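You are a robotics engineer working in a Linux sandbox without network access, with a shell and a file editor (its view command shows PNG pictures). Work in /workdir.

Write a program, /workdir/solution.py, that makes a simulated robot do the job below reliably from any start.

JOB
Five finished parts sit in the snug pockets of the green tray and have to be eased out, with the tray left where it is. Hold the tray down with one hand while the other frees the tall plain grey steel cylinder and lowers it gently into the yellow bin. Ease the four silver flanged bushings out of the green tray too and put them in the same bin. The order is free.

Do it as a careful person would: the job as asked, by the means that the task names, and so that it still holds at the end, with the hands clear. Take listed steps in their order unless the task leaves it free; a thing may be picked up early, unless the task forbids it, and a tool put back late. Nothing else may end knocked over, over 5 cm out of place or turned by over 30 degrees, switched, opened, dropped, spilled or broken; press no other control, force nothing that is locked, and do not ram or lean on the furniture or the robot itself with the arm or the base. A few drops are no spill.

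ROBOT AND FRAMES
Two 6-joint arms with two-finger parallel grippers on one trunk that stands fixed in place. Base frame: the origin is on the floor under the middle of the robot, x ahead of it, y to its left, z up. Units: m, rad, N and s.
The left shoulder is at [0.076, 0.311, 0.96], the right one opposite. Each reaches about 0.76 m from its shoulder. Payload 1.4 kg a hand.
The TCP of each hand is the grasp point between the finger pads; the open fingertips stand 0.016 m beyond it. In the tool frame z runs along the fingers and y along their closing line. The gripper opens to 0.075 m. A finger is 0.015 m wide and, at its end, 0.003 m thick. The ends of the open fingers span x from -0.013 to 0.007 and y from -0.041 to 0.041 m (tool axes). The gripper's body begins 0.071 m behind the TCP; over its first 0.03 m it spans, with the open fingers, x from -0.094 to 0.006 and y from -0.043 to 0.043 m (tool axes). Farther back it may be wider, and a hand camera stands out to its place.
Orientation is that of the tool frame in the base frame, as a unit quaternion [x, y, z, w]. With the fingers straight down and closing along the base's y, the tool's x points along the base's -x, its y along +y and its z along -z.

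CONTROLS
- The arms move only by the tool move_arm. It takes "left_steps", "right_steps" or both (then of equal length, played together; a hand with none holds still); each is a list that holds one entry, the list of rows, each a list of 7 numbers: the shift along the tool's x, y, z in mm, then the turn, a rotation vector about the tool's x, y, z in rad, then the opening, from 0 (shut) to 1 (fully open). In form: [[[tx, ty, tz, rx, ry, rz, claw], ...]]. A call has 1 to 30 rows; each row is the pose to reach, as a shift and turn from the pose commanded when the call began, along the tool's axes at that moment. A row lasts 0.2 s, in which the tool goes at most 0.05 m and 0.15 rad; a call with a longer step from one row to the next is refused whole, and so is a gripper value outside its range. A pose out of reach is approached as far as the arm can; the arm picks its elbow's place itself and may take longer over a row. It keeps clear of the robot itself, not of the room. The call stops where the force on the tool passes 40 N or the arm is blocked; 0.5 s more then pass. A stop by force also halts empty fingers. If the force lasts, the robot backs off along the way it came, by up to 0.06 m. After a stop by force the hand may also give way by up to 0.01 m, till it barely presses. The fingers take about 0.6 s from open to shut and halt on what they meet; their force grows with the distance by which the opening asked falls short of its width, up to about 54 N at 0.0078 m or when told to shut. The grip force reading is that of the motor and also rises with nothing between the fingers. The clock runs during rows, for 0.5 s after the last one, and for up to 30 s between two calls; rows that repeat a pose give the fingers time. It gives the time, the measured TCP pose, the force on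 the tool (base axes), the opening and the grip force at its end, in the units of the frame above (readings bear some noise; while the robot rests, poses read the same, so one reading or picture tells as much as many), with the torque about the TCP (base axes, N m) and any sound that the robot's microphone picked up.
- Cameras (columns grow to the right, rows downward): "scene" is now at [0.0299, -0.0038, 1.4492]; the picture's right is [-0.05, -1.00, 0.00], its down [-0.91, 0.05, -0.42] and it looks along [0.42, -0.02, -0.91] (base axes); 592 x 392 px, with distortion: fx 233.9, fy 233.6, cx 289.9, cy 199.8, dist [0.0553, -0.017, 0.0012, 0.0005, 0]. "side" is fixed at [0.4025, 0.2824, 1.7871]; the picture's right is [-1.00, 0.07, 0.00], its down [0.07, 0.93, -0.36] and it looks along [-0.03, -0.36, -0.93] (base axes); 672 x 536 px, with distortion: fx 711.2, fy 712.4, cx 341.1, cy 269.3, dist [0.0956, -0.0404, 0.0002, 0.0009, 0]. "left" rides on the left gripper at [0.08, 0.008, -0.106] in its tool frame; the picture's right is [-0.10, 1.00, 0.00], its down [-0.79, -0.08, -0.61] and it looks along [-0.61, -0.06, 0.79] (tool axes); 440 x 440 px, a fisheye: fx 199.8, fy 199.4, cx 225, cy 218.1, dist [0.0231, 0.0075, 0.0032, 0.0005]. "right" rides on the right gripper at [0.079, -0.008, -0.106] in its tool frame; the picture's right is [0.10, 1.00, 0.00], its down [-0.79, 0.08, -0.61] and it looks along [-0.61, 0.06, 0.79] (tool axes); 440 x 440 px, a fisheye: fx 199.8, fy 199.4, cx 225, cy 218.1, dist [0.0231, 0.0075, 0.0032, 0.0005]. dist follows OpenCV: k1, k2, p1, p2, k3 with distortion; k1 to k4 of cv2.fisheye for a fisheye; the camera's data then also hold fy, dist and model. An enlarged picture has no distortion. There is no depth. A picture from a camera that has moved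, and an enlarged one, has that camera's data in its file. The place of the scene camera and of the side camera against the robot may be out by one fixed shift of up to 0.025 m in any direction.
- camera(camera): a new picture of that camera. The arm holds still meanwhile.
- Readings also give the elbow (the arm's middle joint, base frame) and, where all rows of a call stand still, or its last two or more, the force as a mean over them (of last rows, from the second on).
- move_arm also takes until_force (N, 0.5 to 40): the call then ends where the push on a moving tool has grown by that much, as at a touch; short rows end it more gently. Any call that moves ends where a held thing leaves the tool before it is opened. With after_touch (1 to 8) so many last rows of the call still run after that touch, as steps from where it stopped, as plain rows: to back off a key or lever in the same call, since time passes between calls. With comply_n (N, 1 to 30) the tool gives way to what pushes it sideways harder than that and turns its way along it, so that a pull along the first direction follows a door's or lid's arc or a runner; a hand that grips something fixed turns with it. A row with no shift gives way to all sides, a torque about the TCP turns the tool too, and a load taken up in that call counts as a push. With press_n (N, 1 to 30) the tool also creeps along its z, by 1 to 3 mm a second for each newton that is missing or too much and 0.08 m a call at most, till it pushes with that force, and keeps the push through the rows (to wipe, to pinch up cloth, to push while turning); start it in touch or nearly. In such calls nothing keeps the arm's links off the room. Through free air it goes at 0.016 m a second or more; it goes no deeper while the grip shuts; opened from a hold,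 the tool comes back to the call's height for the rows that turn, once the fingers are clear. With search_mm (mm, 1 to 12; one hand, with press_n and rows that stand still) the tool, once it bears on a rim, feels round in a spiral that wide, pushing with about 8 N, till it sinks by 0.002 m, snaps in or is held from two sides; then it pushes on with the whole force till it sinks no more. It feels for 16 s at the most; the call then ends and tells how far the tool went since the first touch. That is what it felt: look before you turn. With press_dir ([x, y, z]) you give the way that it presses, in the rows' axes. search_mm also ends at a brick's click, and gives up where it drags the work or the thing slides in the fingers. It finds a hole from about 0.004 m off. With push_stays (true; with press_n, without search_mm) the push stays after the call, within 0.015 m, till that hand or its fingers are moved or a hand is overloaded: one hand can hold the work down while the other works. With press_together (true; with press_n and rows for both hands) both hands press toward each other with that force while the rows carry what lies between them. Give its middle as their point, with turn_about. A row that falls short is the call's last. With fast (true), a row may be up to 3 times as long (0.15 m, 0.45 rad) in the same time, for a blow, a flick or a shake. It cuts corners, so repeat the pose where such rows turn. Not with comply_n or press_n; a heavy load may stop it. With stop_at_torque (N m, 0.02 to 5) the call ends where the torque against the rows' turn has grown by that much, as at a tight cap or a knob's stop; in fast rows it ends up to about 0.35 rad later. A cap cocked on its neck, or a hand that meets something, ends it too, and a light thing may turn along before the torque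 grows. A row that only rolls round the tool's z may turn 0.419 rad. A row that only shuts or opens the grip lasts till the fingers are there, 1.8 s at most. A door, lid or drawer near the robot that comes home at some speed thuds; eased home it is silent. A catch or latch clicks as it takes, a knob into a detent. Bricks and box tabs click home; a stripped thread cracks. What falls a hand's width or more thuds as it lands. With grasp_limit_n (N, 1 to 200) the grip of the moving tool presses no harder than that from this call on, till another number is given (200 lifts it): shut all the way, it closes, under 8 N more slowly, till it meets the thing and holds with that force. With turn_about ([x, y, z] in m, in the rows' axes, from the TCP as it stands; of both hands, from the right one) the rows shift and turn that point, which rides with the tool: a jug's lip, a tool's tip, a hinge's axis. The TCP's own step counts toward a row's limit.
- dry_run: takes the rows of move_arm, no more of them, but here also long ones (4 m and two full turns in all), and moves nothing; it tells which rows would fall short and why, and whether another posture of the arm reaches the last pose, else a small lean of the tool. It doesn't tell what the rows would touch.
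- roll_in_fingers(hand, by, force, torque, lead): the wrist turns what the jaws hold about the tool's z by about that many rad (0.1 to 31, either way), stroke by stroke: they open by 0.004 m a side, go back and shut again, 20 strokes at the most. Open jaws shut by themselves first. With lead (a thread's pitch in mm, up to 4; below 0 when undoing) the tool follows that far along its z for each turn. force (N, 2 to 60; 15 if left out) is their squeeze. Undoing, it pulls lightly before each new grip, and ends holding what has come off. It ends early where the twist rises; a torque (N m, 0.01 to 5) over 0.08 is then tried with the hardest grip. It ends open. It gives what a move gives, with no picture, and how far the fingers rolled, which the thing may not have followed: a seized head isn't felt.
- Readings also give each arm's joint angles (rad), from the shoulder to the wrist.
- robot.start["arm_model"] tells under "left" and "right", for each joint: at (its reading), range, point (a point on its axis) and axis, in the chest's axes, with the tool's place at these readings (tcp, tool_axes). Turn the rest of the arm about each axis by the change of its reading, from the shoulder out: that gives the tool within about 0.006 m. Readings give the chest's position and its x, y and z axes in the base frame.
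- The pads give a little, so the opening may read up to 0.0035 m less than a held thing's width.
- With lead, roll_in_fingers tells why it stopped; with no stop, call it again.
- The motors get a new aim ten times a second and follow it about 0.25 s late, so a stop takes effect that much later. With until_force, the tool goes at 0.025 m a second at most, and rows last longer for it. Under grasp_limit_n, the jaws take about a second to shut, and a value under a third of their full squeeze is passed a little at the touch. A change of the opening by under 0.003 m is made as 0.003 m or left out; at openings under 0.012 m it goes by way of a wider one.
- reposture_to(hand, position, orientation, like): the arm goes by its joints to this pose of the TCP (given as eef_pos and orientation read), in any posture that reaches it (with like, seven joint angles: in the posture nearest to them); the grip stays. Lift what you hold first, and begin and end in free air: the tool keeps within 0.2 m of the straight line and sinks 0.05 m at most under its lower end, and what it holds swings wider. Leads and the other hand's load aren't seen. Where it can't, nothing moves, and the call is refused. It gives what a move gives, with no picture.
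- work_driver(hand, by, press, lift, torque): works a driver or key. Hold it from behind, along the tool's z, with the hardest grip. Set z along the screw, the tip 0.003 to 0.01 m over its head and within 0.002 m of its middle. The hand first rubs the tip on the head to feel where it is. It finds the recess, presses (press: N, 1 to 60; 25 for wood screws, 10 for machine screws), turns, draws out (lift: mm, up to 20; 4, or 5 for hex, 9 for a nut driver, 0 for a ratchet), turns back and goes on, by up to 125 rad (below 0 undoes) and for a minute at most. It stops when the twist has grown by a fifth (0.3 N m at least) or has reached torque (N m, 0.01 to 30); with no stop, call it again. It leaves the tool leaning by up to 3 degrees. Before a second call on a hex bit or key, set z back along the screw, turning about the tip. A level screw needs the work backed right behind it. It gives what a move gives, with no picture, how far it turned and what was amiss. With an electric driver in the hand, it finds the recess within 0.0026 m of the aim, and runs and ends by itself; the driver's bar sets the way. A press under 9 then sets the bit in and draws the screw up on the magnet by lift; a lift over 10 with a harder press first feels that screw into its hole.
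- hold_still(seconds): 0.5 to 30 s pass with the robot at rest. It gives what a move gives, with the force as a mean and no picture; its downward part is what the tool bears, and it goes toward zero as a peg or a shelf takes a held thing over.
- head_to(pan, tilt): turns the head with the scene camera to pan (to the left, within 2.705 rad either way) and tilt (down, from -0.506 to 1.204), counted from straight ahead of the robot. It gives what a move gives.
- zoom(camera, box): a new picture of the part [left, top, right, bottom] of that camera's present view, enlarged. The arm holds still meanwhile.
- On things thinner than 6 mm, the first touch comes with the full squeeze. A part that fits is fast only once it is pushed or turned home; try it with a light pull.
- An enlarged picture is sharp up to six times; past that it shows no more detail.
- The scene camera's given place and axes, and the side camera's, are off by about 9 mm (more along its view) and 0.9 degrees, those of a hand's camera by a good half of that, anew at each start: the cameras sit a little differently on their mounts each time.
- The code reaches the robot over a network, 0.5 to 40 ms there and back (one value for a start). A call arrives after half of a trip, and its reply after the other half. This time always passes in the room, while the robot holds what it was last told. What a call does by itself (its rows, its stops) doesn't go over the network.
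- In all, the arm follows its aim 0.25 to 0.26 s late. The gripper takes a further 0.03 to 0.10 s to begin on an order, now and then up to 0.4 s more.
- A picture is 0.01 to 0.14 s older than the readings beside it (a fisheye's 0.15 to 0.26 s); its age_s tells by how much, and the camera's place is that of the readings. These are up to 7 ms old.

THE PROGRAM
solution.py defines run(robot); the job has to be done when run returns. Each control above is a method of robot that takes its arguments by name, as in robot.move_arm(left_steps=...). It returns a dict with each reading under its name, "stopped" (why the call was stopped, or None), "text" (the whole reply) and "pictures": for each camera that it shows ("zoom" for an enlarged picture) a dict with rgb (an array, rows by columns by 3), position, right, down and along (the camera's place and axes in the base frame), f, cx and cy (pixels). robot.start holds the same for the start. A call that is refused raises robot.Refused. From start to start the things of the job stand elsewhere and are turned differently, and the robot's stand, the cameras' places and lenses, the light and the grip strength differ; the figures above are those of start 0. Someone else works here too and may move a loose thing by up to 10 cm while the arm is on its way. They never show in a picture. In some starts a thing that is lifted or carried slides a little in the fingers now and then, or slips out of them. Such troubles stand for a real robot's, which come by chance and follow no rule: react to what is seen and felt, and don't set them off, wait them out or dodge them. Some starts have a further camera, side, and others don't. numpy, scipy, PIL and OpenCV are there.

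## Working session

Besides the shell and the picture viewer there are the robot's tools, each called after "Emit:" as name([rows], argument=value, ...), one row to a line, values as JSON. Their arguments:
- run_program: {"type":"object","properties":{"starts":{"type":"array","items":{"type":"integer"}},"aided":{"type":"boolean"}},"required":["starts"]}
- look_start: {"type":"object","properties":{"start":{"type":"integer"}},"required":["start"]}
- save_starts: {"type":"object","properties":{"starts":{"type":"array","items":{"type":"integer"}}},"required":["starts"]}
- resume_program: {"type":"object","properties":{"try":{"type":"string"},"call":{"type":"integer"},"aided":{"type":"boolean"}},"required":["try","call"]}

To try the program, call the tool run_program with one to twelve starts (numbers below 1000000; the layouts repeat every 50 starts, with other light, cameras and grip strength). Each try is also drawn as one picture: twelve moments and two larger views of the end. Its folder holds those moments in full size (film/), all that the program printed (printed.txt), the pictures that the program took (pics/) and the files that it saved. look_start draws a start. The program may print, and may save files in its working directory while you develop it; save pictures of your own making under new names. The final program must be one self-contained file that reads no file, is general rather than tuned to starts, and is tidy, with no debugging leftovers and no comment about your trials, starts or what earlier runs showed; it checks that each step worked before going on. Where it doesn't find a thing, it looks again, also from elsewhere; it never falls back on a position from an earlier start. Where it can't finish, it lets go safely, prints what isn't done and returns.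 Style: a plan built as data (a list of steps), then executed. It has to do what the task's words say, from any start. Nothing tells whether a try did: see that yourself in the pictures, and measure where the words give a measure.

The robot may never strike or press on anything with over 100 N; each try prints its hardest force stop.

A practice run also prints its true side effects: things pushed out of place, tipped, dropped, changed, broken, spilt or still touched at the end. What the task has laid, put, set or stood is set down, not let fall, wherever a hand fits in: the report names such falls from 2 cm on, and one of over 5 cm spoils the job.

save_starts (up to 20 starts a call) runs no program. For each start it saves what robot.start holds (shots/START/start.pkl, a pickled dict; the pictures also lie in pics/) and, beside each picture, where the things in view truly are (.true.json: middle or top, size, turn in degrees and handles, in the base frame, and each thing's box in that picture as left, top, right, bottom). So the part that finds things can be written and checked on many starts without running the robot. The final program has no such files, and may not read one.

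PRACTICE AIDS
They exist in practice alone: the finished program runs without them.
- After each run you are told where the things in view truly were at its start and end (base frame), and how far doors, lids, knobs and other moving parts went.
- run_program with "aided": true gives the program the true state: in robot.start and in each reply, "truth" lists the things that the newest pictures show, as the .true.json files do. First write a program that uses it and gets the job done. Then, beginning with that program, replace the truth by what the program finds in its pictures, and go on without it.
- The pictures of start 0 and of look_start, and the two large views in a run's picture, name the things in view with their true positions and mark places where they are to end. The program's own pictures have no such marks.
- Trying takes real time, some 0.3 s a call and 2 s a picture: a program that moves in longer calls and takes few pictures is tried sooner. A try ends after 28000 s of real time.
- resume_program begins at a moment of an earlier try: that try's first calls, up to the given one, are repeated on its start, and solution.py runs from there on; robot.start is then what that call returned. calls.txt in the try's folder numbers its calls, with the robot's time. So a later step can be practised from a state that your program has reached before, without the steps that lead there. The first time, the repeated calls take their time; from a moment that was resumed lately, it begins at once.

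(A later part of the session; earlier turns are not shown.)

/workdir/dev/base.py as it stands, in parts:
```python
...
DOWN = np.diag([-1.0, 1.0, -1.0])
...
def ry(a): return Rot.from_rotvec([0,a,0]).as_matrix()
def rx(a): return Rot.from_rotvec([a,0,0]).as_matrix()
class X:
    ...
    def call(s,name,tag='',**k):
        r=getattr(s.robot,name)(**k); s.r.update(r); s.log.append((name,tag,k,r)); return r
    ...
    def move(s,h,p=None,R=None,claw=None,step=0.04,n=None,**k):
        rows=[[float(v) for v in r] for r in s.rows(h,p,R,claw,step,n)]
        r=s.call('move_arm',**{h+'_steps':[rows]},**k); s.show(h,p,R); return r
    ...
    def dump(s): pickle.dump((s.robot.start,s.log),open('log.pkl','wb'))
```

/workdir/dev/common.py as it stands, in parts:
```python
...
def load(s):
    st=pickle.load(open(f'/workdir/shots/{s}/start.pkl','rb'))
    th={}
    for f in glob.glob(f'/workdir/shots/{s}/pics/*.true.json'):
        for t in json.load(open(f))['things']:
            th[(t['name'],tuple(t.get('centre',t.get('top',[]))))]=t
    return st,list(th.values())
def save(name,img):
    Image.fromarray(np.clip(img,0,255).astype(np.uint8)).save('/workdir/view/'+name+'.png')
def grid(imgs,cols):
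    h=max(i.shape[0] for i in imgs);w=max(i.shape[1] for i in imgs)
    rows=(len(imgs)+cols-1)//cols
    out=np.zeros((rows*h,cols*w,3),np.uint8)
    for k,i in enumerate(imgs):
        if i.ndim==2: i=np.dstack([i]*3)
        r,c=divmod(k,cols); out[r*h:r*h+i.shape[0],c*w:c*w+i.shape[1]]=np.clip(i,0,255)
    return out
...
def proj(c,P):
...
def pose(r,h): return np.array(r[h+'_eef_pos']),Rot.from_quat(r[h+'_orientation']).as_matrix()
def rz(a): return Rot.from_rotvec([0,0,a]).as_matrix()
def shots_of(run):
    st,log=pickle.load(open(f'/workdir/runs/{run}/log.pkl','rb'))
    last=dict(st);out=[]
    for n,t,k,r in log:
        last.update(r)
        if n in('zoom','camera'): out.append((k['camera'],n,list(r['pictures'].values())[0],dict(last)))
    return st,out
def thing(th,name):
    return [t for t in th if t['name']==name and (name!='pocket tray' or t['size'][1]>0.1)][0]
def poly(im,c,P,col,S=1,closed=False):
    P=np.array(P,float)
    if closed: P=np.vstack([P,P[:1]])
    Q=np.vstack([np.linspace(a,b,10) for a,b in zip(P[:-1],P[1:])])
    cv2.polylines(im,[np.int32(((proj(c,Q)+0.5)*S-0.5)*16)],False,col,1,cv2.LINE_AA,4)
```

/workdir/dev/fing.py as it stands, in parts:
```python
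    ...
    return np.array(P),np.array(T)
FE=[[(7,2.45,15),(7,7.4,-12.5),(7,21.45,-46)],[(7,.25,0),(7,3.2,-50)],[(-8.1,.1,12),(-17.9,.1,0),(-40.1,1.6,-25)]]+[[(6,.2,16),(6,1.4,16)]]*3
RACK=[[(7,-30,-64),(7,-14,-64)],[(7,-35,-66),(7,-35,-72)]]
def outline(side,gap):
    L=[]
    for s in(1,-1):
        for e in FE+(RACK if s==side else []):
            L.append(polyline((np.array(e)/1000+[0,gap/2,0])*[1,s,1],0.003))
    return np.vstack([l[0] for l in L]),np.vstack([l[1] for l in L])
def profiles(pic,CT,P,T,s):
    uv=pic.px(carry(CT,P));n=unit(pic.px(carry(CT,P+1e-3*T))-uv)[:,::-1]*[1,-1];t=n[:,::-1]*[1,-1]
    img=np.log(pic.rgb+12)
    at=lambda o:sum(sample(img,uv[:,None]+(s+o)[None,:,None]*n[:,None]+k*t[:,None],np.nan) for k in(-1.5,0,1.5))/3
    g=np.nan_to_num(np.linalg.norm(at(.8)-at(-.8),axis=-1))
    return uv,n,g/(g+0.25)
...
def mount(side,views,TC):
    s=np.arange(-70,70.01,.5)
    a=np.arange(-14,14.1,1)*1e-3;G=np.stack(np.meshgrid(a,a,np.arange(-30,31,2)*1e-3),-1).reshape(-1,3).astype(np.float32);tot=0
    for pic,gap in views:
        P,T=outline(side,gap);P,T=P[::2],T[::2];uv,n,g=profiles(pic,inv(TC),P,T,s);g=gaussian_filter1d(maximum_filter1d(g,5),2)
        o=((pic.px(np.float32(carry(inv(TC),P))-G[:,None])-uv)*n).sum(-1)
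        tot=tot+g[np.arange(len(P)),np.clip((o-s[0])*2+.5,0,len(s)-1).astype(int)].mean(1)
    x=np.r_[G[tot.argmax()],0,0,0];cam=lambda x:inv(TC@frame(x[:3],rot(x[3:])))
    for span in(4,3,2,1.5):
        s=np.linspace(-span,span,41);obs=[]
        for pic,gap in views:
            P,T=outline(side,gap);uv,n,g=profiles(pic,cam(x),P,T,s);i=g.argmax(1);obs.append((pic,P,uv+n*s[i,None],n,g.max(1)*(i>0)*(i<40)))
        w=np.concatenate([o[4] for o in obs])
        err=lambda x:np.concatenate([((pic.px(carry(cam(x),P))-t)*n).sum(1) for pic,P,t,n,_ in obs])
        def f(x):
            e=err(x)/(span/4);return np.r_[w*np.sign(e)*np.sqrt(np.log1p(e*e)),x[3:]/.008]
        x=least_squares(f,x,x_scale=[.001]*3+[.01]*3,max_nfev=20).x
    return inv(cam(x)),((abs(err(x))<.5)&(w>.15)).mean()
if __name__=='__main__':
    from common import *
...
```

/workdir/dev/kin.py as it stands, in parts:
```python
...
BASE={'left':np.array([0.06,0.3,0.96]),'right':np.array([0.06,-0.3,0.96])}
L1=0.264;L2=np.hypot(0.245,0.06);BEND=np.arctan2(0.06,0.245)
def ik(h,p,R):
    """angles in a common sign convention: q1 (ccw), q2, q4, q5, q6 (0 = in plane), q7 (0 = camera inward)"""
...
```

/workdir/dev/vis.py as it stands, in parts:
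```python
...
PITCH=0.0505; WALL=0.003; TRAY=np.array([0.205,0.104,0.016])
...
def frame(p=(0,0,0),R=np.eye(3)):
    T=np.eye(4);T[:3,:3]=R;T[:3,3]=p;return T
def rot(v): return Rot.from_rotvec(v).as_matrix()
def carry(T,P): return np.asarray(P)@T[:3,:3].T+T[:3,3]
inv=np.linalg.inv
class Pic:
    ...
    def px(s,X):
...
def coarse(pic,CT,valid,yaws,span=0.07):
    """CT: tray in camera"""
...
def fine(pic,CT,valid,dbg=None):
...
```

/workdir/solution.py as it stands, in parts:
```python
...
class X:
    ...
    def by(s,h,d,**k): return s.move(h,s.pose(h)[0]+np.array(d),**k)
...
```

```bash
cd /workdir/dev; cat > g.py <<'E'
from common import *
from fing import *
np.set_printoptions(precision=1,suppress=True,linewidth=200)
m,M=pickle.load(open('ba.pkl','rb'))
for s in(1,3,5,14):
  for h,side in(('left',1),('right',-1)):
    st,sh=shots_of(f'006_start{s}');sh=[a for a in sh if a[0]==h]
    TC=inv(frame(*pose(st,h)))@Pic(st['pictures'][h]).T
    V=lambda l:[(Pic(a[2]),a[3][h+'_finger_gap']) for a in l]
    print(s,h,end=': ')
    for k,v in dict(a=[(Pic(st['pictures'][h]),.075)]+V(sh[:3]),b=V(sh[3:])).items():
        C,q=mount(side,v,TC);print(k,'%.2f'%q,(carry(C@inv(M[s,side]),[0,0,.01])-[0,0,.01])*1000,end=' ')
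    print()
out=[]
for s in (0,4,10,13,16,21,23,26):
    st,th=load(s);c=st['pictures']['side'];b=thing(th,'parts bin');t=thing(th,'pocket tray')
    WT=frame([*t['centre'][:2],0.715],rz(np.radians(t['yaw'])));pic=Pic(c);valid=np.ones(c['rgb'].shape[:2],np.float32)
    CT,ng=fine(pic,coarse(pic,inv(pic.T)@WT,valid,[0]),valid)
    T=WT@inv(CT);c=dict(c,position=T[:3,3],right=T[:3,0],down=T[:3,1],along=T[:3,2])
    WB=frame([*b['centre'][:2],0.715],rz(np.radians(b['yaw'])))
    im=cv2.resize(c['rgb'],None,fx=2,fy=2,interpolation=cv2.INTER_CUBIC)
    for x in(-.075,.075): poly(im,c,carry(WB,[[x,-.1175,0],[x,.1175,0],[x,.1175,.125],[x,-.1175,.125]]),(255,0,0),2,True)
    poly(im,c,carry(WB,[[-.075,-.1175,.065],[.075,-.1175,.065]]),(0,0,255),2)
    u,v=np.int32(proj(c,b['centre'])[0]*2);out.append(im[max(0,v-230):v+230,max(0,u-230):u+230])
save('a',grid(out,4))
E
python3 g.py
```

```text
1 left: a 0.47 [-0.8 -0.2  2.7] b 0.36 [-0.5  0.1  3.1] 
1 right: a 0.57 [-0.1  0.3 -0. ] b 0.64 [-0.2  0.2  0.1] 
3 left: a 0.60 [-0.   0.4 -0.2] b 0.46 [-0.2  0.4 -0.1] 
3 right: a 0.55 [-0.2  0.4 -0.1] b 0.55 [-0.4  0.4  0.2] 
5 left: a 0.53 [-0.1  0.3 -0.1] b 0.35 [-0.9 -0.2  2.9] 
5 right: a 0.62 [-0.2  0.4 -0.1] b 0.58 [-0.3  0.1  0.3] 
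14 left: a 0.49 [-1.1  0.1  2.4] b 0.43 [-0.2  0.5 -0.1] 
14 right: a 0.50 [-0.8  0.7  2.7] b 0.54 [-0.9  0.3  1.5] 
```

View /workdir/view/a.png

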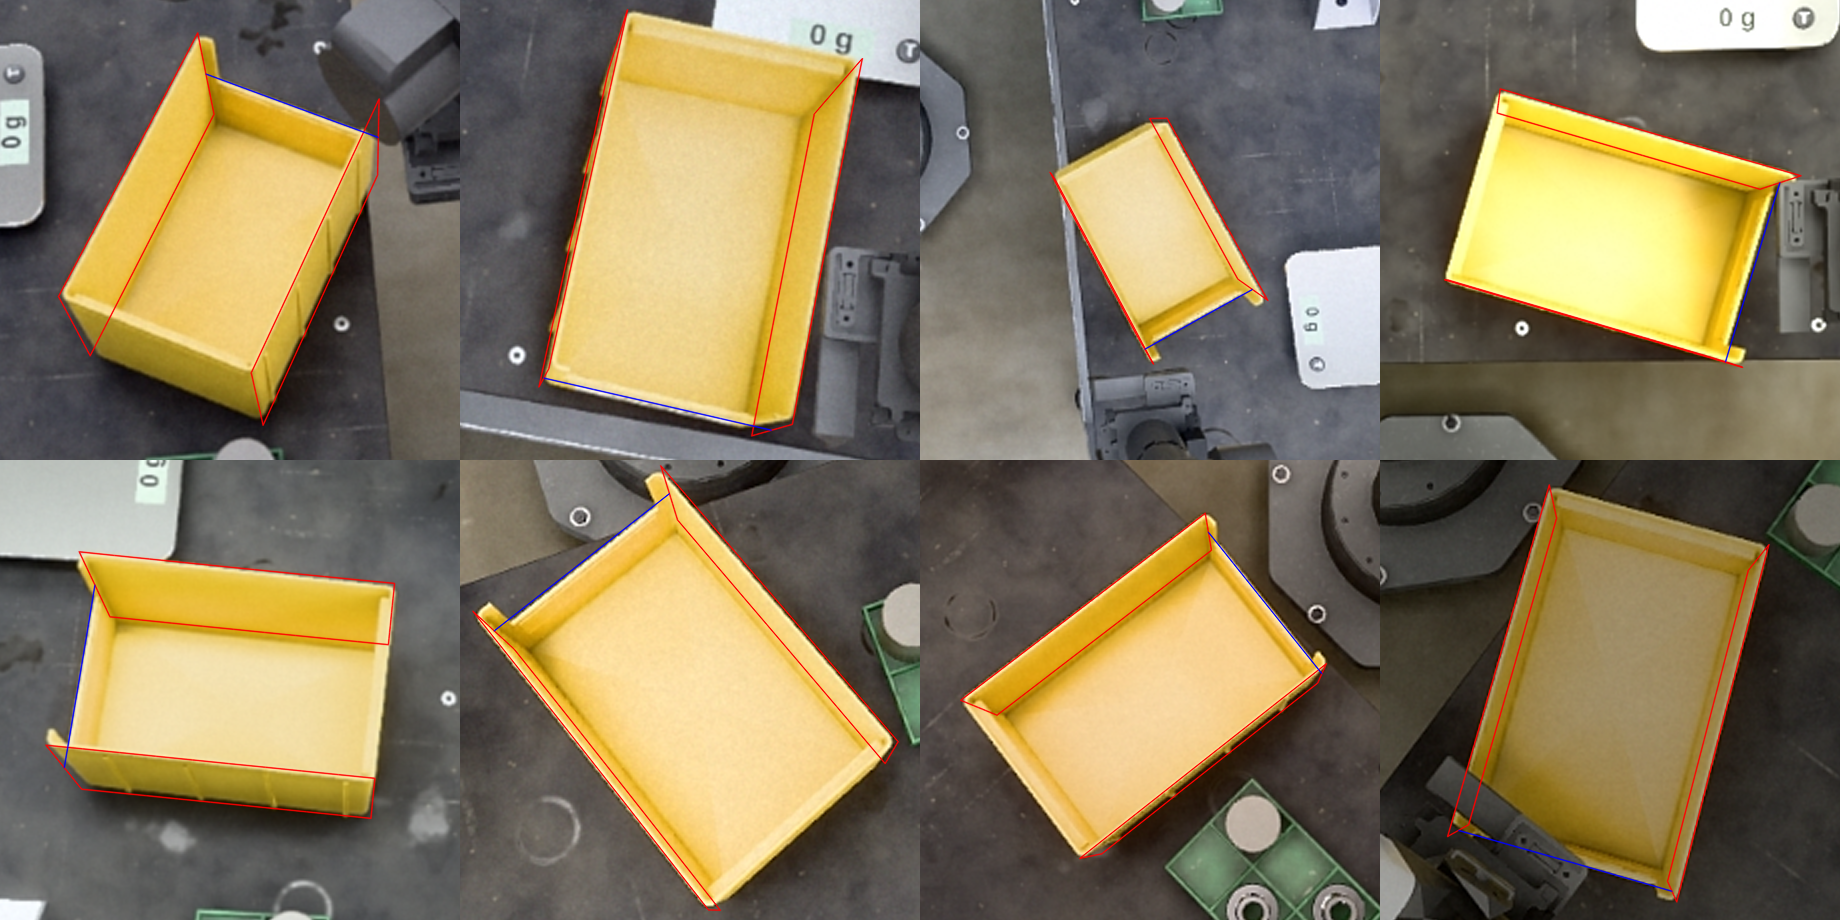

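```bash
cd /workdir/dev; python3 - <<'E'
s=open('fing.py').read()
a=s.index("    x=np.r_[G[tot.argmax()]"); b=s.index("if __name__")
s=s[:a]+'''    cam=lambda x:inv(TC@frame(x[:3],rot(x[3:])));res=[]
    for dz in(-.003,0,.003):
      x=np.r_[G[tot.argmax()]+[0,0,dz],0,0,0]
      for span in(4,2.5,1.5):
        s=np.linspace(-span,span,41);obs=[]
        for pic,gap in views:
            P,T=outline(side,gap);uv,n,g=profiles(pic,cam(x),P,T,s);i=g.argmax(1);obs.append((pic,P,uv+n*s[i,None],n,g.max(1)*(i>0)*(i<40)))
        w=np.concatenate([o[4] for o in obs])
        err=lambda x:np.concatenate([((pic.px(carry(cam(x),P))-t)*n).sum(1) for pic,P,t,n,_ in obs])
        def f(x):
            e=err(x)/(span/4);return np.r_[w*np.sign(e)*np.sqrt(np.log1p(e*e)),x[3:]/.008]
        x=least_squares(f,x,x_scale=[.001]*3+[.01]*3,max_nfev=20).x
      res.append(((w/(1+(err(x)/.5)**2)).mean(),inv(cam(x))))
    return max(res,key=lambda r:r[0])[::-1]
'''+s[b:]
s=s.replace("[(7,.25,0),(7,3.2,-50)],","")
open('fing.py','w').write(s)
E
python3 fing.py; python3 g.py
cd ..; (cat dev/base.py dev/kin.py dev/vis.py; sed '1d;/^if __name__/,$d' dev/fing.py; cat <<'E'
class Y(X):
    def setup(s):
        T={t['name']:t for t in s.robot.start['truth'] if t['name']!='pocket tray' or t['size'][1]>0.1}
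        t=T['pocket tray']; s.WT=frame([*t['centre'][:2],0.715],rz(np.radians(t['yaw']))); s.b=T['parts bin']
        s.TC={};s.dp={};s.dR={}
        for h,side in(('left',1),('right',-1)):
            pic=Pic(s.robot.start['pictures'][h]); s.TC[h]=mount(side,[(pic,.075)],inv(frame(*s.pose(h)))@pic.T)[0]; s.dp[h]=np.zeros(3); s.dR[h]=np.eye(3)
    def true(s,h):
        p,R=s.pose(h); return frame(p+s.dp[h],s.dR[h]@R)
    def look(s,h,first=False,update=True):
        r=s.call('camera',camera=h); pic=Pic(r['pictures'][h]); v=np.ones((440,440),np.float32)
        CT=inv(s.true(h)@s.TC[h])@s.WT
        if first: CT=coarse(pic,CT,v,np.radians([-6,-3,0,3,6]),0.03)
        CT,n=fine(pic,CT,v); T=s.WT@inv(CT)@inv(s.TC[h]); p,R=s.pose(h)
        print('  look',h,n,'dp',np.round((T[:3,3]-p)*1000,1),np.round(np.degrees(Rot.from_matrix(T[:3,:3]@R.T).as_rotvec()),1),'true',np.round(T[:3,3],4))
        if update: s.dp[h]=T[:3,3]-p; s.dR[h]=T[:3,:3]@R.T
    def go(s,h,p,R,**k): return s.move(h,np.array(p)-s.dp[h],s.dR[h].T@R,**k)
    def truth(s,cam='side'):
        r=s.call('camera',camera=cam); print('  TRUTH',[(t['name'][:3],t['centre'],t.get('tilt')) for t in r['truth'] if t['name'] in('pocket tray','steel blank','flanged bushing')])
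    def pocket(s,i,j,z): return carry(s.WT,[i*PITCH/2,j*PITCH/2,z])
    def show(s,h,p=None,R=None):
        X.show(s,h,p,R); r=s.log[-1][3]
        ex=[(a,b) for a,b in r.items() if not a.startswith(('left_','right_','chest','truth','pict','text','head','stopped')) and a!='t' and 'joints allow' not in a]
        if ex: print('     ',ex)
E
) > dev/lib1.py; cat dev/lib1.py - > solution.py <<'E'
def run(robot):
    x=Y(robot); x.setup(); np.set_printoptions(suppress=True)
    RL=rx(-0.55)@rz(0.0)@ry(-0.2)@DOWN
    x.go('left',x.pocket(1,-1,0.13)+[0,.05,0],RL,claw=0); x.look('left',True)
    x.go('left',x.pocket(1,-1,0.06),RL); x.look('left')
    x.go('left',x.pocket(1,-1,0.04),RL); x.go('left',x.pocket(1,-1,0.025),RL); x.look('left')
    d=[float(v) for v in x.pose('left')[1].T@[0,0,-1]]
    x.move('left',n=10,press_n=15,push_stays=True,press_dir=d); x.look('left',update=False)
    RR=rx(0.0)@rz(1.1)@ry(-0.55)@DOWN
    x.go('right',x.pocket(3,-1,0.17)+[0,-.03,0],RR,claw=.9); x.look('right',True)
    x.go('right',x.pocket(3,-1,0.09),RR); x.look('right')
    x.go('right',x.pocket(3,-1,0.065),RR);x.go('right',x.pocket(3,-1,0.042),RR); x.look('right')
    x.move('right',claw=0,n=1); x.truth()
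    for i in range(14):
        x.call('move_arm',right_steps=[[[*map(float,x.pose('right')[1].T@[0,0,4.0]),0,0,0,0]]]); x.show('right'); print('      L',x.r['left_eef_pos'],x.r['left_contact_force'])
        if i%2: x.truth('right')
    x.look('right',update=False); x.truth(); x.truth('scene')
    x.dump()
E
```

```text
1 left: start 0.42 [-0.5  0.3  0.5] open 0.50 [-0.3  0.1  0.6] both 0.40 [-0.5 -0.   0.5] up 0.53 [ 0.1 -0.   0.2] 0.2s
1 right: start 0.60 [-0.1  0.6  0.2] open 0.81 [-0.1  0.1 -0. ] both 0.76 [-0.1  0.1 -0.1] up 0.71 [ 0.   0.1 -0.1] 0.2s
3 left: start 0.32 [5.5 0.2 9.7] open 0.58 [-0.3 -0.1  0.1] both 0.52 [-0.4  0.1 -0. ] up 0.70 [ 0.  -0.   0.1] 0.2s
3 right: start 0.45 [-0.1  0.7  0.3] open 0.76 [-0.3  0.2  0.3] both 0.69 [-0.3  0.2  0.3] up 0.67 [0.2 0.1 0.1] 0.2s
5 left: start 0.39 [-0.2  0.4  0.1] open 0.50 [-0.3  0.1  0.1] both 0.44 [ 0.  -0.  -1.3] up 0.66 [0.1 0.  0.1] 0.2s
5 right: start 0.55 [-0.3  0.6  0.2] open 0.73 [-0.2  0.1  0. ] both 0.71 [-0.1  0.2 -0.1] up 0.67 [0.2 0.1 0. ] 0.2s
14 left: start 0.43 [-1.   0.5  0.4] open 0.57 [-0.5  0.3  0.1] both 0.48 [-0.5  0.4  0. ] up 0.63 [0.1 0.  0.1] 0.2s
14 right: start 0.48 [-0.5  0.5  0.1] open 0.73 [-0.3  0.1  0.1] both 0.63 [-0.3  0.2 -0. ] up 0.59 [ 0.3  0.  -0. ] 0.2s
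34 left: start 0.54 [-0.3  0.3  0.1] open 0.45 [-0.5 -0.1 -0.1] both 0.43 [-0.5 -0.1 -0.1] up 0.67 [ 0.1 -0.  -0. ] 0.2s
34 right: start 0.74 [-0.3  0.3  0. ] open 0.81 [-0.2 -0.2  0.1] both 0.78 [-0.2 -0.1  0.1] up 0.73 [-0. -0. -0.] 0.2s
1 left: a 0.34 [-1.5  0.2  3. ] b 0.26 [-0.4  1.   0.3] 
1 right: a 0.42 [-0.2  0.5  0.2] b 0.43 [-0.3  0.1  0.1] 
3 left: a 0.40 [-0.1  0.4  0. ] b 0.34 [-0.2  0.4  0.1] 
3 right: a 0.41 [-0.3  0.5  0.1] b 0.45 [-0.5  0.2  0.5] 
5 left: a 0.36 [-0.4  0.5  0.2] b 0.29 [-0.6  0.8 -0. ] 
5 right: a 0.44 [-0.2  0.2  0.1] b 0.38 [-0.3  0.4  0. ] 
14 left: a 0.29 [-1.7  0.   3.1] b 0.29 [-0.6  0.9  0.3] 
14 right: a 0.40 [-0.1  0.4  0.2] b 0.37 [-0.4  0.3  0.2] 
```

Emit:
run_program(starts=[1], aided=true)

```text
start 1: the program ran to its end; ended at 26 s after 42 calls; force stops 0; side effects: pack tray is still touched; spare blank is still touched; picture: runs/009_start1/film.png
truly, at the start (base frame, m): pocket tray middle [0.427, 0.08, 0.723], turned -90.0 degrees; steel blank middle [0.402, 0.004, 0.749], turned -90.0 degrees; parts bin middle [0.396, -0.267, 0.777], turned 73.0 degrees; flanged bushing middle [0.402, 0.105, 0.732], turned -90.0 degrees; flanged bushing middle [0.452, 0.105, 0.732], turned -90.0 degrees; flanged bushing middle [0.452, 0.055, 0.732], turned -90.0 degrees; flanged bushing middle [0.452, 0.156, 0.732], turned -90.0 degrees; reject tray middle [0.564, 0.42, 0.735], turned -90.0 degrees
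truly, at the end (base frame, m): pocket tray middle [0.441, 0.05, 0.723], turned -90.0 degrees; steel blank middle [0.394, -0.04, 0.767], turned -88.0 degrees; parts bin middle [0.396, -0.267, 0.777], turned 73.0 degrees; flanged bushing middle [0.415, 0.075, 0.732], turned -90.0 degrees; flanged bushing middle [0.466, 0.075, 0.732], turned -90.0 degrees; flanged bushing middle [0.466, 0.025, 0.732], turned -90.0 degrees; flanged bushing middle [0.466, 0.126, 0.732], turned -90.0 degrees; marker pen middle [0.707, -0.06, 0.724], turned -82.0 degrees; hex key middle [0.767, -0.08, 0.717], turned -102.0 degrees; bench scale tare button middle [0.589, -0.365, 0.734], slid to -0.0 (shut 0.0, open 0.002); bench scale middle [0.675, -0.31, 0.724], turned -90.0 degrees; reject tray middle [0.564, 0.42, 0.735], turned -90.0 degrees
truly, parts that move: bench scale tare button slides from 0 (shut) to 2 (open) mm: -0 at the start, -0 to -0 on the way, -0 at the end
     L [0.4171, 0.0239, 0.7273] [-4.0, 3.1, 14.8]
  TRUTH [('poc', [0.441, 0.051, 0.723], 0), ('ste', [0.415, -0.025, 0.752], 2), ('fla', [0.415, 0.076, 0.732], 0), ('fla', [0.466, 0.076, 0.732], 0), ('fla', [0.466, 0.026, 0.732], 0), ('fla', [0.465, 0.127, 0.732], 0)]
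31 right t 22.3 p [ 0.4114 -0.0166  0.7737] err None None F [3.9, 2.8, -11.4] M [0.26, -0.2, 0.01] gap 0.0445 56.0 stop None
      L [0.4171, 0.0236, 0.7271] [-4.3, 3.8, 14.2]
32 right t 23.0 p [ 0.4113 -0.0168  0.7779] err None None F [3.8, 2.8, -11.6] M [0.28, -0.22, 0.0] gap 0.0445 55.6 stop None
      L [0.4171, 0.0234, 0.7271] [-4.9, 3.3, 15.6]
  TRUTH [('poc', [0.44, 0.05, 0.723], 0), ('ste', [0.414, -0.026, 0.76], 2), ('fla', [0.415, 0.075, 0.732], 0), ('fla', [0.466, 0.075, 0.732], 0), ('fla', [0.466, 0.025, 0.732], 0), ('fla', [0.465, 0.126, 0.732], 0)]
34 right t 23.8 p [ 0.4006 -0.0239  0.7783] err None None F [3.8, 1.9, -8.5] M [0.1, -0.14, 0.0] gap 0.0445 56.4 stop None
      L [0.4172, 0.0234, 0.7271] [-4.0, 4.2, 14.8]
35 right t 24.5 p [ 0.3963 -0.0264  0.7789] err None None F [5.5, 3.0, -10.8] M [0.1, -0.18, 0.05] gap 0.0445 56.2 stop None
      L [0.4172, 0.0233, 0.7271] [-4.8, 2.7, 15.3]
  TRUTH [('poc', [0.44, 0.05, 0.723], 0), ('ste', [0.398, -0.037, 0.762], 6), ('fla', [0.415, 0.075, 0.732], 0), ('fla', [0.466, 0.075, 0.732], 0), ('fla', [0.466, 0.025, 0.732], 0), ('fla', [0.465, 0.126, 0.732], 0)]
37 right t 25.2 p [ 0.3927 -0.0295  0.7792] err None None F [1.1, 0.8, -10.5] M [0.06, -0.14, 0.01] gap 0.0445 56.0 stop None
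      L [0.4173, 0.0233, 0.7271] [-4.0, 4.3, 14.7]
38 right t 26.0 p [ 0.3927 -0.0292  0.784 ] err None None F [2.4, 0.5, -9.9] M [0.08, -0.16, 0.1] gap 0.0445 55.4 stop None
      L [0.4173, 0.0233, 0.7271] [-5.2, 2.8, 14.9]
  TRUTH [('poc', [0.441, 0.05, 0.723], 0), ('ste', [0.394, -0.04, 0.767], 7), ('fla', [0.415, 0.075, 0.732], 0), ('fla', [0.466, 0.075, 0.732], 0), ('fla', [0.466, 0.025, 0.732], 0), ('fla', [0.466, 0.126, 0.732], 0)]
  look right 37 dp [-11.4  21.2  -7.6] [-4.3  1.   0.1] true [ 0.3813 -0.008   0.7764]
  TRUTH [('poc', [0.441, 0.05, 0.723], 0), ('ste', [0.394, -0.04, 0.767], 7), ('fla', [0.415, 0.075, 0.732], 0), ('fla', [0.466, 0.075, 0.732], 0), ('fla', [0.466, 0.025, 0.732], 0), ('fla', [0.466, 0.126, 0.732], 0)]
  TRUTH [('poc', [0.441, 0.05, 0.723], 0), ('ste', [0.394, -0.04, 0.767], 7), ('fla', [0.415, 0.075, 0.732], 0), ('fla', [0.466, 0.075, 0.732], 0), ('fla', [0.466, 0.025, 0.732], 0), ('fla', [0.466, 0.126, 0.732], 0)]
```

```bash
cd /workdir; cut -c1-330 runs/009_start1/printed.txt | sed 's/, (.fla.*//'
```

```text
1 left t 3.2 p [0.4011 0.106  0.845 ] err [-0.6  1.3  0. ] [ 0.4 -0.1 -0.1] F [0.6, -1.0, 0.5] M [0.11, 0.04, 0.0] gap 0.0 42.5 stop None
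  look left 135 dp [-3.1  2.3  2.8] [-1.2 -0.6  0.6] true [0.398  0.1083 0.8478]
3 left t 4.4 p [0.4033 0.0527 0.7765] err [-1.6  0.3  4.3] [-0.5  0.  -0. ] F [-5.2, 2.2, 2.8] M [0.01, 0.03, -0.04] gap 0.0 42.5 stop None
  look left 136 dp [-0.8  3.9  3.3] [-1.6 -0.7  0.9] true [0.4025 0.0566 0.7798]
5 left t 5.1 p [0.4025 0.0504 0.7504] err [-0.1 -0.5 -1.3] [-0.1  0.2  0. ] F [-1.0, 2.5, 1.8] M [-0.02, 0.1, -0.05] gap 0.0 42.6 stop None
6 left t 5.9 p [0.4029 0.0498 0.7374] err [ 0.3 -1.1  0.7] [-0.1  0.1  0.1] F [-2.7, 2.4, 2.6] M [-0.03, 0.06, -0.04] gap 0.0 42.7 stop None
  look left 111 dp [-0.   3.   3.5] [-1.4 -0.7  0.9] true [0.4029 0.0528 0.7409]
8 left t 8.5 p [0.4119 0.0376 0.7285] err None None F [-3.8, 5.1, 13.2] M [0.06, 0.05, -0.05] gap 0.0 42.7 stop None
  look left 51 dp [ 0.2  6.1 -1.5] [-0.5 -4.1  1.1] true [0.4121 0.0437 0.727 ]
10 right t 11.1 p [ 0.4016 -0.0238  0.8904] err [-0.1  2.   5.4] [ 0.2 -0.6 -0.2] F [-1.7, -0.4, 1.7] M [-0.01, 0.07, -0.05] gap 0.068 0.0 stop None
  look right 84 dp [-7.4 11.9 -6.6] [-4.3  1.  -1.1] true [ 0.3942 -0.0119  0.8838]
12 right t 12.4 p [ 0.4095 -0.0078  0.8115] err [ 0.4 -0.1 -0.1] [-0.1 -0.1  0.3] F [-3.0, -0.9, 2.4] M [-0.06, -0.02, -0.02] gap 0.068 0.1 stop None
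  look right 82 dp [-9.4 15.2 -7.2] [-4.7  0.5 -1.3] true [0.4001 0.0074 0.8043]
14 right t 13.3 p [ 0.4103 -0.012   0.7855] err [-0.9 -1.1 -1.7] [-0.3  0.5 -0.1] F [-2.9, -0.5, 3.0] M [-0.06, 0.03, -0.06] gap 0.068 0.1 stop None
15 right t 14.0 p [ 0.4115 -0.0104  0.7651] err [0.3 0.5 0.9] [ 0.1  0.  -0. ] F [0.3, -0.6, 2.9] M [-0.02, 0.05, 0.0] gap 0.068 0.0 stop None
  look right 47 dp [-11.8  16.7  -6.8] [-4.9  0.9 -1.4] true [0.3997 0.0063 0.7583]
17 right t 15.5 p [ 0.4131 -0.0103  0.7648] err None None F [1.1, 0.5, 1.4] M [-0.02, 0.22, 0.05] gap 0.0445 55.9 stop None
  TRUTH [('poc', [0.441, 0.057, 0.723], 0), ('ste', [0.416, -0.019, 0.749], 0)
19 right t 16.3 p [ 0.4127 -0.0098  0.7652] err None None F [0.0, -0.2, -0.3] M [0.04, 0.12, 0.07] gap 0.0445 56.5 stop None
      L [0.418, 0.0287, 0.727] [-4.8, 5.8, 16.2]
20 right t 17.0 p [ 0.4132 -0.0106  0.7657] err None None F [1.8, 0.4, -1.6] M [0.15, 0.07, 0.0] gap 0.0445 55.8 stop None
      L [0.418, 0.0286, 0.727] [-4.7, 4.6, 16.1]
  TRUTH [('poc', [0.441, 0.057, 0.723], 0), ('ste', [0.416, -0.019, 0.749], 0)
22 right t 17.8 p [ 0.413  -0.0103  0.7662] err None None F [1.0, 1.2, -5.2] M [0.15, 0.0, 0.04] gap 0.0445 55.6 stop None
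      L [0.418, 0.0285, 0.727] [-4.3, 3.9, 16.0]
23 right t 18.5 p [ 0.4131 -0.0105  0.7665] err None None F [2.7, 3.1, -7.0] M [0.21, -0.05, -0.02] gap 0.0445 55.7 stop None
      L [0.418, 0.0284, 0.7271] [-4.6, 4.1, 16.6]
  TRUTH [('poc', [0.441, 0.056, 0.723], 0), ('ste', [0.416, -0.019, 0.749], 0)
25 right t 19.3 p [ 0.4133 -0.011   0.7671] err None None F [6.6, 4.5, -10.6] M [0.26, -0.07, 0.02] gap 0.0445 55.9 stop None
      L [0.4179, 0.0278, 0.7274] [-5.0, 4.4, 16.4]
26 right t 20.0 p [ 0.4129 -0.0136  0.7673] err None None F [2.9, 1.5, -9.6] M [0.25, -0.1, 0.04] gap 0.0445 55.9 stop None
      L [0.4178, 0.0261, 0.7272] [-4.4, 3.7, 16.2]
  TRUTH [('poc', [0.441, 0.054, 0.723], 0), ('ste', [0.416, -0.023, 0.749], 1)
28 right t 20.8 p [ 0.4121 -0.0155  0.7675] err None None F [4.2, 2.8, -11.1] M [0.32, -0.19, 0.01] gap 0.0445 55.5 stop None
      L [0.4172, 0.0242, 0.7273] [-4.9, 3.2, 15.7]
29 right t 21.5 p [ 0.4116 -0.0158  0.77  ] err None None F [3.6, 3.5, -11.9] M [0.3, -0.21, 0.06] gap 0.0445 56.0 stop None
      L [0.4171, 0.0239, 0.7273] [-4.0, 3.1, 14.8]
  TRUTH [('poc', [0.441, 0.051, 0.723], 0), ('ste', [0.415, -0.025, 0.752], 2)
31 right t 22.3 p [ 0.4114 -0.0166  0.7737] err None None F [3.9, 2.8, -11.4] M [0.26, -0.2, 0.01] gap 0.0445 56.0 stop None
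      L [0.4171, 0.0236, 0.7271] [-4.3, 3.8, 14.2]
32 right t 23.0 p [ 0.4113 -0.0168  0.7779] err None None F [3.8, 2.8, -11.6] M [0.28, -0.22, 0.0] gap 0.0445 55.6 stop None
      L [0.4171, 0.0234, 0.7271] [-4.9, 3.3, 15.6]
  TRUTH [('poc', [0.44, 0.05, 0.723], 0), ('ste', [0.414, -0.026, 0.76], 2)
34 right t 23.8 p [ 0.4006 -0.0239  0.7783] err None None F [3.8, 1.9, -8.5] M [0.1, -0.14, 0.0] gap 0.0445 56.4 stop None
      L [0.4172, 0.0234, 0.7271] [-4.0, 4.2, 14.8]
35 right t 24.5 p [ 0.3963 -0.0264  0.7789] err None None F [5.5, 3.0, -10.8] M [0.1, -0.18, 0.05] gap 0.0445 56.2 stop None
      L [0.4172, 0.0233, 0.7271] [-4.8, 2.7, 15.3]
  TRUTH [('poc', [0.44, 0.05, 0.723], 0), ('ste', [0.398, -0.037, 0.762], 6)
37 right t 25.2 p [ 0.3927 -0.0295  0.7792] err None None F [1.1, 0.8, -10.5] M [0.06, -0.14, 0.01] gap 0.0445 56.0 stop None
      L [0.4173, 0.0233, 0.7271] [-4.0, 4.3, 14.7]
38 right t 26.0 p [ 0.3927 -0.0292  0.784 ] err None None F [2.4, 0.5, -9.9] M [0.08, -0.16, 0.1] gap 0.0445 55.4 stop None
      L [0.4173, 0.0233, 0.7271] [-5.2, 2.8, 14.9]
  TRUTH [('poc', [0.441, 0.05, 0.723], 0), ('ste', [0.394, -0.04, 0.767], 7)
  look right 37 dp [-11.4  21.2  -7.6] [-4.3  1.   0.1] true [ 0.3813 -0.008   0.7764]
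  TRUTH [('poc', [0.441, 0.05, 0.723], 0), ('ste', [0.394, -0.04, 0.767], 7)
  TRUTH [('poc', [0.441, 0.05, 0.723], 0), ('ste', [0.394, -0.04, 0.767], 7)
```

```bash
cd /workdir/dev; cat >> kin.py <<'E'
def fk6(h,q):
    e=np.array([np.cos(q[0]),np.sin(q[0]),0]); n=np.array([-e[1],e[0],0]); up=np.array([0,0,1.])
    d=lambda a:e*np.sin(a)+up*np.cos(a)
    S=BASE[h]+0.02*e; E=S+L1*d(q[1]); F=E+L2*d(q[1]+q[2]-BEND); a=q[1]+q[2]+q[3]; W=F+0.074*d(a); a6=d(a-np.pi/2)
    z=d(a)*np.cos(q[4])+n*np.sin(q[4]); y0=np.cross(z,-a6)
    x=-a6*np.cos(q[5])+y0*np.sin(q[5]); p=W+0.044*x+0.1663*z
    ax=np.array([up,n,n,n,a6,z]); pt=np.array([BASE[h],S,E,F,W,W])
    return p,np.array([x,np.cross(z,x),z]).T,np.vstack([np.cross(ax,p-pt).T,ax.T])
E
cat > g.py <<'E'
from common import *
from kin import *
np.set_printoptions(precision=3,suppress=True,linewidth=200)
q=np.array([.3,.8,1,1,.4,.7]);p,R,J=fk6('left',q);print(ik('left',p,R))
print(max(abs(np.r_[fk6('left',q+1e-6*d)[0]-p,Rot.from_matrix(fk6('left',q+1e-6*d)[1]@R.T).as_rotvec()]*1e6-J@d).max() for d in np.eye(6)))
for run,h in(('009_start1','right'),('006_start1','left'),('006_start3','left'),('006_start14','right'),('006_start5','left')):
    st,log=pickle.load(open(f'../runs/{run}/log.pkl','rb'))
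    pc,Rc=pose(st,h);D=[];T=[]
    for n,t,k,r in log:
        if n=='move_arm' and h+'_steps' in k:
            if r['stopped'] or any('out of reach' in a for a in r): break
            row=np.array(k[h+'_steps'][0][-1]);pc=pc+Rc@row[:3]/1000;Rc=Rc@Rot.from_rotvec(row[3:6]).as_matrix()
            q=ik(h,*pose(r,h))[0];D.append(ik(h,pc,Rc)[0]-q);T.append(-fk6(h,q)[2].T@np.r_[r[h+'_contact_force'],r[h+'_moment']])
            if run.startswith('009') or run=='006_start1':print(D[-1],T[-1],(pc-pose(r,h)[0])*1000)
    D=np.array(D);T=np.array(T)
    print(run,h,'K',np.array([np.polyfit(D[:,j],T[:,j],1)[0] for j in range(6)]),'corr',np.array([np.corrcoef(D[:,j],T[:,j])[0,1] for j in range(6)]),'tau',abs(T).max(0))
E
python3 g.py
```

```text
(array([0.3, 0.8, 1. , 1. , 0.4, 0.7]), np.float64(0.479450004782372))
2.303696572808489e-07
[-0.006  0.012  0.003 -0.001  0.009 -0.006] [-0.283  0.538 -0.025 -0.291 -0.166 -0.131] [-0.244 -1.948 -5.694]
[-0.004  0.012  0.003 -0.002  0.008  0.002] [-0.542  0.585 -0.413 -0.458 -0.221 -0.095] [-1.684 -2.045 -5.722]
[-0.003  0.008  0.006 -0.011  0.007  0.001] [-0.6    0.773 -0.258 -0.39  -0.283 -0.161] [-1.193 -1.033 -4.018]
[-0.002  0.01   0.007 -0.012  0.005  0.   ] [ 0.298  1.187  0.689  0.189  0.011 -0.003] [-1.671 -1.51  -4.901]
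[-0.001  0.01  -0.001  0.008  0.005 -0.001] [ 0.092  0.65   0.665  0.203 -0.102 -0.043] [-3.271 -1.61  -4.601]
[-0.002 -0.    -0.002  0.02   0.006 -0.   ] [ 0.001 -0.228 -0.203 -0.129 -0.09  -0.015] [-2.805 -2.083 -1.001]
[ 0.    -0.009 -0.005  0.031  0.005 -0.   ] [ 0.38  -0.337  0.278  0.257  0.056 -0.009] [-3.238 -1.259  2.498]
[-0.001 -0.018 -0.007  0.043  0.005 -0.001] [-0.174 -1.886 -0.722 -0.066 -0.012  0.018] [-2.972 -1.533  5.997]
[-0.001 -0.028 -0.007  0.05   0.007 -0.   ] [-0.293 -2.114 -0.141  0.396  0.004  0.015] [-3.007 -1.307  9.697]
[-0.001 -0.036 -0.01   0.06   0.008  0.002] [ 0.298 -2.866  0.522  0.996  0.31   0.177] [-3.143 -0.791 13.096]
[-0.001 -0.043 -0.01   0.057  0.02   0.004] [ 0.261 -3.311 -1.077  0.076  0.241  0.118] [-2.675  1.816 16.896]
[-0.    -0.05  -0.014  0.06   0.023  0.008] [ 0.199 -3.48  -0.63   0.479  0.263  0.151] [-1.814  3.665 20.695]
[-0.001 -0.052 -0.016  0.062  0.025  0.009] [-0.267 -3.843 -0.895  0.4    0.126  0.17 ] [-1.265  3.884 22.194]
[-0.001 -0.052 -0.015  0.056  0.026  0.013] [ 0.111 -3.699 -0.88   0.392  0.278  0.159] [-1.017  4.592 22.492]
[-0.001 -0.05  -0.017  0.056  0.026  0.012] [ 0.093 -3.79  -0.976  0.384  0.274  0.153] [-0.876  4.683 22.291]
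[-0.002 -0.046 -0.021  0.002  0.026  0.007] [ 0.402 -2.612 -0.407  0.494  0.394  0.179] [ 9.864 11.673 25.889]
[-0.002 -0.051 -0.021 -0.015  0.025  0.007] [ 0.446 -3.122 -0.137  0.883  0.5    0.297] [14.021 13.944 29.28 ]
[-0.002 -0.056 -0.024 -0.026  0.026  0.008] [ 0.021 -3.885 -2.007 -0.228  0.332  0.122] [17.401 16.768 32.964]
[-0.003 -0.053 -0.027 -0.022  0.027  0.006] [ 0.384 -3.464 -1.508  0.037  0.446  0.26 ] [17.122 16.145 32.141]
009_start1 right K [95.541 69.156 46.59   5.418 19.705 19.377] corr [0.459 0.985 0.68  0.442 0.804 0.752] tau [0.6   3.885 2.007 0.996 0.5   0.297]
[ 0.006 -0.009  0.008 -0.005 -0.004 -0.005] [ 0.011  0.444  2.071  1.339 -0.032 -0.153] [-0.78  -0.686  0.099]
[-0.     0.013 -0.007 -0.001  0.002  0.003] [-0.286 -1.847 -3.398 -3.086 -0.121 -0.009] [ 1.264 -0.295 -3.798]
[ 0.     0.015 -0.009  0.003  0.001  0.003] [-0.276 -0.123 -0.914 -1.128 -0.052 -0.018] [ 0.764  0.005 -3.998]
[ 0.     0.015  0.002 -0.001 -0.002 -0.006] [ 0.209  0.753  0.422 -0.035  0.1   -0.03 ] [-1.644  0.509 -6.843]
[ 0.     0.016  0.002 -0.001 -0.002 -0.006] [-0.363  0.315 -0.025 -0.268 -0.131 -0.078] [-1.644  0.409 -6.943]
[-0.     0.011  0.002  0.001  0.002  0.004] [0.107 0.77  1.302 0.952 0.012 0.068] [-2.121  1.53  -5.019]
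[-0.001  0.009  0.004 -0.002  0.     0.004] [ 0.029  0.546  0.216 -0.119 -0.034  0.014] [-2.221  0.63  -4.919]
[ 0.004 -0.012  0.003  0.004 -0.001  0.005] [ 0.294  0.382  2.184  1.767  0.137 -0.061] [0.685 1.495 3.895]
[ 0.004 -0.013  0.004  0.001 -0.001  0.005] [ 0.202  0.247  1.393  1.145  0.089 -0.024] [0.885 1.395 3.995]
[-0.001  0.028 -0.033  0.017  0.003 -0.008] [ 0.052 -1.726 -3.448 -2.899  0.032 -0.032] [ 0.674 -1.273 -4.467]
[ 0.     0.019 -0.017  0.008  0.003 -0.002] [ 0.317 -0.89  -1.882 -1.645  0.096 -0.011] [ 0.574  0.227 -4.467]
[ 0.     0.009 -0.004  0.002  0.002 -0.006] [ 0.305  1.021  0.494 -0.077  0.117 -0.049] [-0.511  0.571 -2.855]
[ 0.002  0.01  -0.005  0.003 -0.    -0.004] [ 0.15   0.299  0.647  0.515  0.051 -0.019] [-0.411  0.971 -2.955]
[ 0.004 -0.013  0.004 -0.002 -0.004  0.008] [0.169 0.467 2.334 1.857 0.043 0.059] [1.829 0.347 3.761]
[ 0.004 -0.014  0.005 -0.004 -0.004  0.008] [0.389 0.43  1.535 1.133 0.159 0.083] [2.129 0.347 3.961]
[ 0.003 -0.011 -0.007  0.001 -0.002  0.008] [-0.088 -0.554 -0.156  0.325 -0.073  0.034] [2.552 0.01  4.859]
[-0.002  0.009 -0.008  0.006 -0.002 -0.   ] [ 0.048 -0.631 -1.863 -0.88   0.062  0.099] [1.135 0.263 0.168]
006_start1 left K [  31.563  -24.128  147.197 -163.704   -1.304    6.479] corr [ 0.329 -0.39   0.821 -0.568 -0.037  0.577] tau [0.389 1.847 3.448 3.086 0.159 0.153]
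006_start3 left K [ 45.682 -47.48    7.705  73.1     0.472  21.515] corr [ 0.503 -0.709  0.048  0.365  0.041  0.659] tau [0.47  2.172 3.957 3.586 0.136 0.306]
006_start14 right K [ 52.797 -28.384 118.212 -18.307  -0.347  -0.097] corr [ 0.575 -0.401  0.475 -0.069 -0.014 -0.006] tau [0.742 1.944 3.472 3.096 0.249 0.255]
006_start5 left K [ 14.652 -33.772  99.704 -70.178 -11.463   7.834] corr [ 0.188 -0.456  0.552 -0.24  -0.385  0.517] tau [0.352 2.266 3.678 3.264 0.146 0.181]
```

```bash
cd /workdir; cat >> dev/lib1.py <<'E'
K=np.array([80,80,80,20,10,10.]); FR=np.array([.004,.011,.007,.004,.004,.005])
class Z(Y):
    def setup(s):
        Y.setup(s); s.aim={}; s.load={}; s.rec=[]
        s.by('right',[0,0,max(0,1.02-s.pose('right')[0][2])])
        for h,k in(('left',1),('right',-1)):
            p=[0.22,0.42*k,1.02];R=rz(0.6*k)@DOWN
            r=s.call('reposture_to',hand=h,position=p,orientation=[float(v) for v in Rot.from_matrix(R).as_quat()]); s.show(h,p,R)
            s.aim[h]=frame(p,R); s.load[h]=0
    def defl(s,h): return ik(h,s.aim[h][:3,3],s.aim[h][:3,:3])[0]-ik(h,*s.pose(h))[0]
    def go(s,h,p,R,claw=None,n=None,step=0.04,fr=1,rest=1,**k):
        p=np.array(p)-s.dp[h];R=s.dR[h].T@R; q=ik(h,p,R)[0]; dq=q-ik(h,*s.pose(h))[0]
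        qc=q+fk6(h,q)[2][2]*s.load[h]/K+fr*FR*np.clip(dq/0.002,-1,1)
        A=frame(*fk6(h,qc)[:2]); D=inv(s.aim[h])@A; d=D[:3,3]; w=Rot.from_matrix(D[:3,:3]).as_rotvec()
        n=n or int(max(1,np.ceil(np.linalg.norm(d)/step),np.ceil(np.linalg.norm(w)/0.13)))
        if claw is not None: s.claw[h]=claw
        rows=[[float(v) for v in [*(d*1000*min(1,i/n)),*(w*min(1,i/n)),s.claw[h]]] for i in range(1,n+1+rest)]
        s.call('move_arm',**{h+'_steps':[rows]},**k); s.aim[h]=A
        s.rec.append((h,s.load[h],ik(h,*s.pose(h))[0],s.defl(h),dq,s.r[h+'_contact_force']+s.r[h+'_moment'],s.dR[h]))
        print(len(s.log),h,'err',np.round((s.pose(h)[0]-p)*1000,1),'defl',np.round(s.defl(h)*1000),'dq',np.round(dq*1000),'F',s.r[h+'_contact_force'],s.r[h+'_finger_gap'],s.r['stopped'] or '',[v for a,v in s.log[-1][3].items() if 'reach' in a] or '')
    def truth(s,cam='side'):
        r=s.call('camera',camera=cam); print('  TRUTH',*[(t['name'][:3],t['centre'],t.get('tilt')) for t in r['truth'] if t['name'] in('pocket tray','steel blank','flanged bushing')][:3])
E
cat dev/lib1.py - > solution.py <<'E'
def run(robot):
    np.set_printoptions(suppress=True,linewidth=200); x=Z(robot); x.setup()
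    h='left'; R=rz(-0.5)@ry(-0.25)@DOWN
    x.go(h,x.pocket(-1,-1,0.15),R,claw=.5); x.look(h,True)
    x.go(h,x.pocket(-1,-1,0.06),R); x.look(h)
    x.go(h,x.pocket(-1,-1,0.046),R); x.go(h,x.pocket(-1,-1,0.027),R); x.look(h)
    x.go(h,x.pocket(-1,-1,0.027),R,claw=0,n=5,fr=0)
    for z in (.03,.034,.04,.05,.07): x.go(h,x.pocket(-1,-1,z),R); x.truth(h)
    x.go(h,x.pocket(-1,-4,.07),R); x.go(h,x.pocket(-1,-4,.023),R,step=.01); x.go(h,x.pocket(-1,-4,.023),R,claw=.6,n=3)
    x.go(h,x.pocket(-1,-4,.15),R); x.go(h,x.pocket(3,-1,.13),R,claw=.9); x.look(h)
    x.go(h,x.pocket(3,-1,.08),R);x.go(h,x.pocket(3,-1,.04),R);x.look(h)
    x.go(h,x.pocket(3,-1,.04),R,claw=0,n=5,fr=0); x.load[h]=7.3
    for z in (.04,.044,.05,.06,.08,.12): x.go(h,x.pocket(3,-1,z),R,n=3); x.truth(h)
    x.look(h,update=False)
    for yaw,th,ph in((-.5,0,0),(-.5,.7,0),(-.5,1.1,0),(-.5,.7,0),(-.5,-.2,0),(-.5,0,.6),(-.5,0,-.6),(-.5,0,0),(1,.1,0),(1,.1,-.8),(1,.7,0),(-.5,.25,0)):
        x.go(h,x.pocket(0,-2,.17),rz(yaw)@rx(ph)@ry(-th)@DOWN,rest=5); x.look(h,update=False)
    x.go(h,x.pocket(3,-4,.1),R)
    for z in (.05,.04,.036,.032,.028,.024): x.go(h,x.pocket(3,-4,z),R,step=.01)
    x.truth(h)
    x.dump(); pickle.dump(x.rec,open('rec.pkl','wb'))
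E
```

```text
(no output)
```

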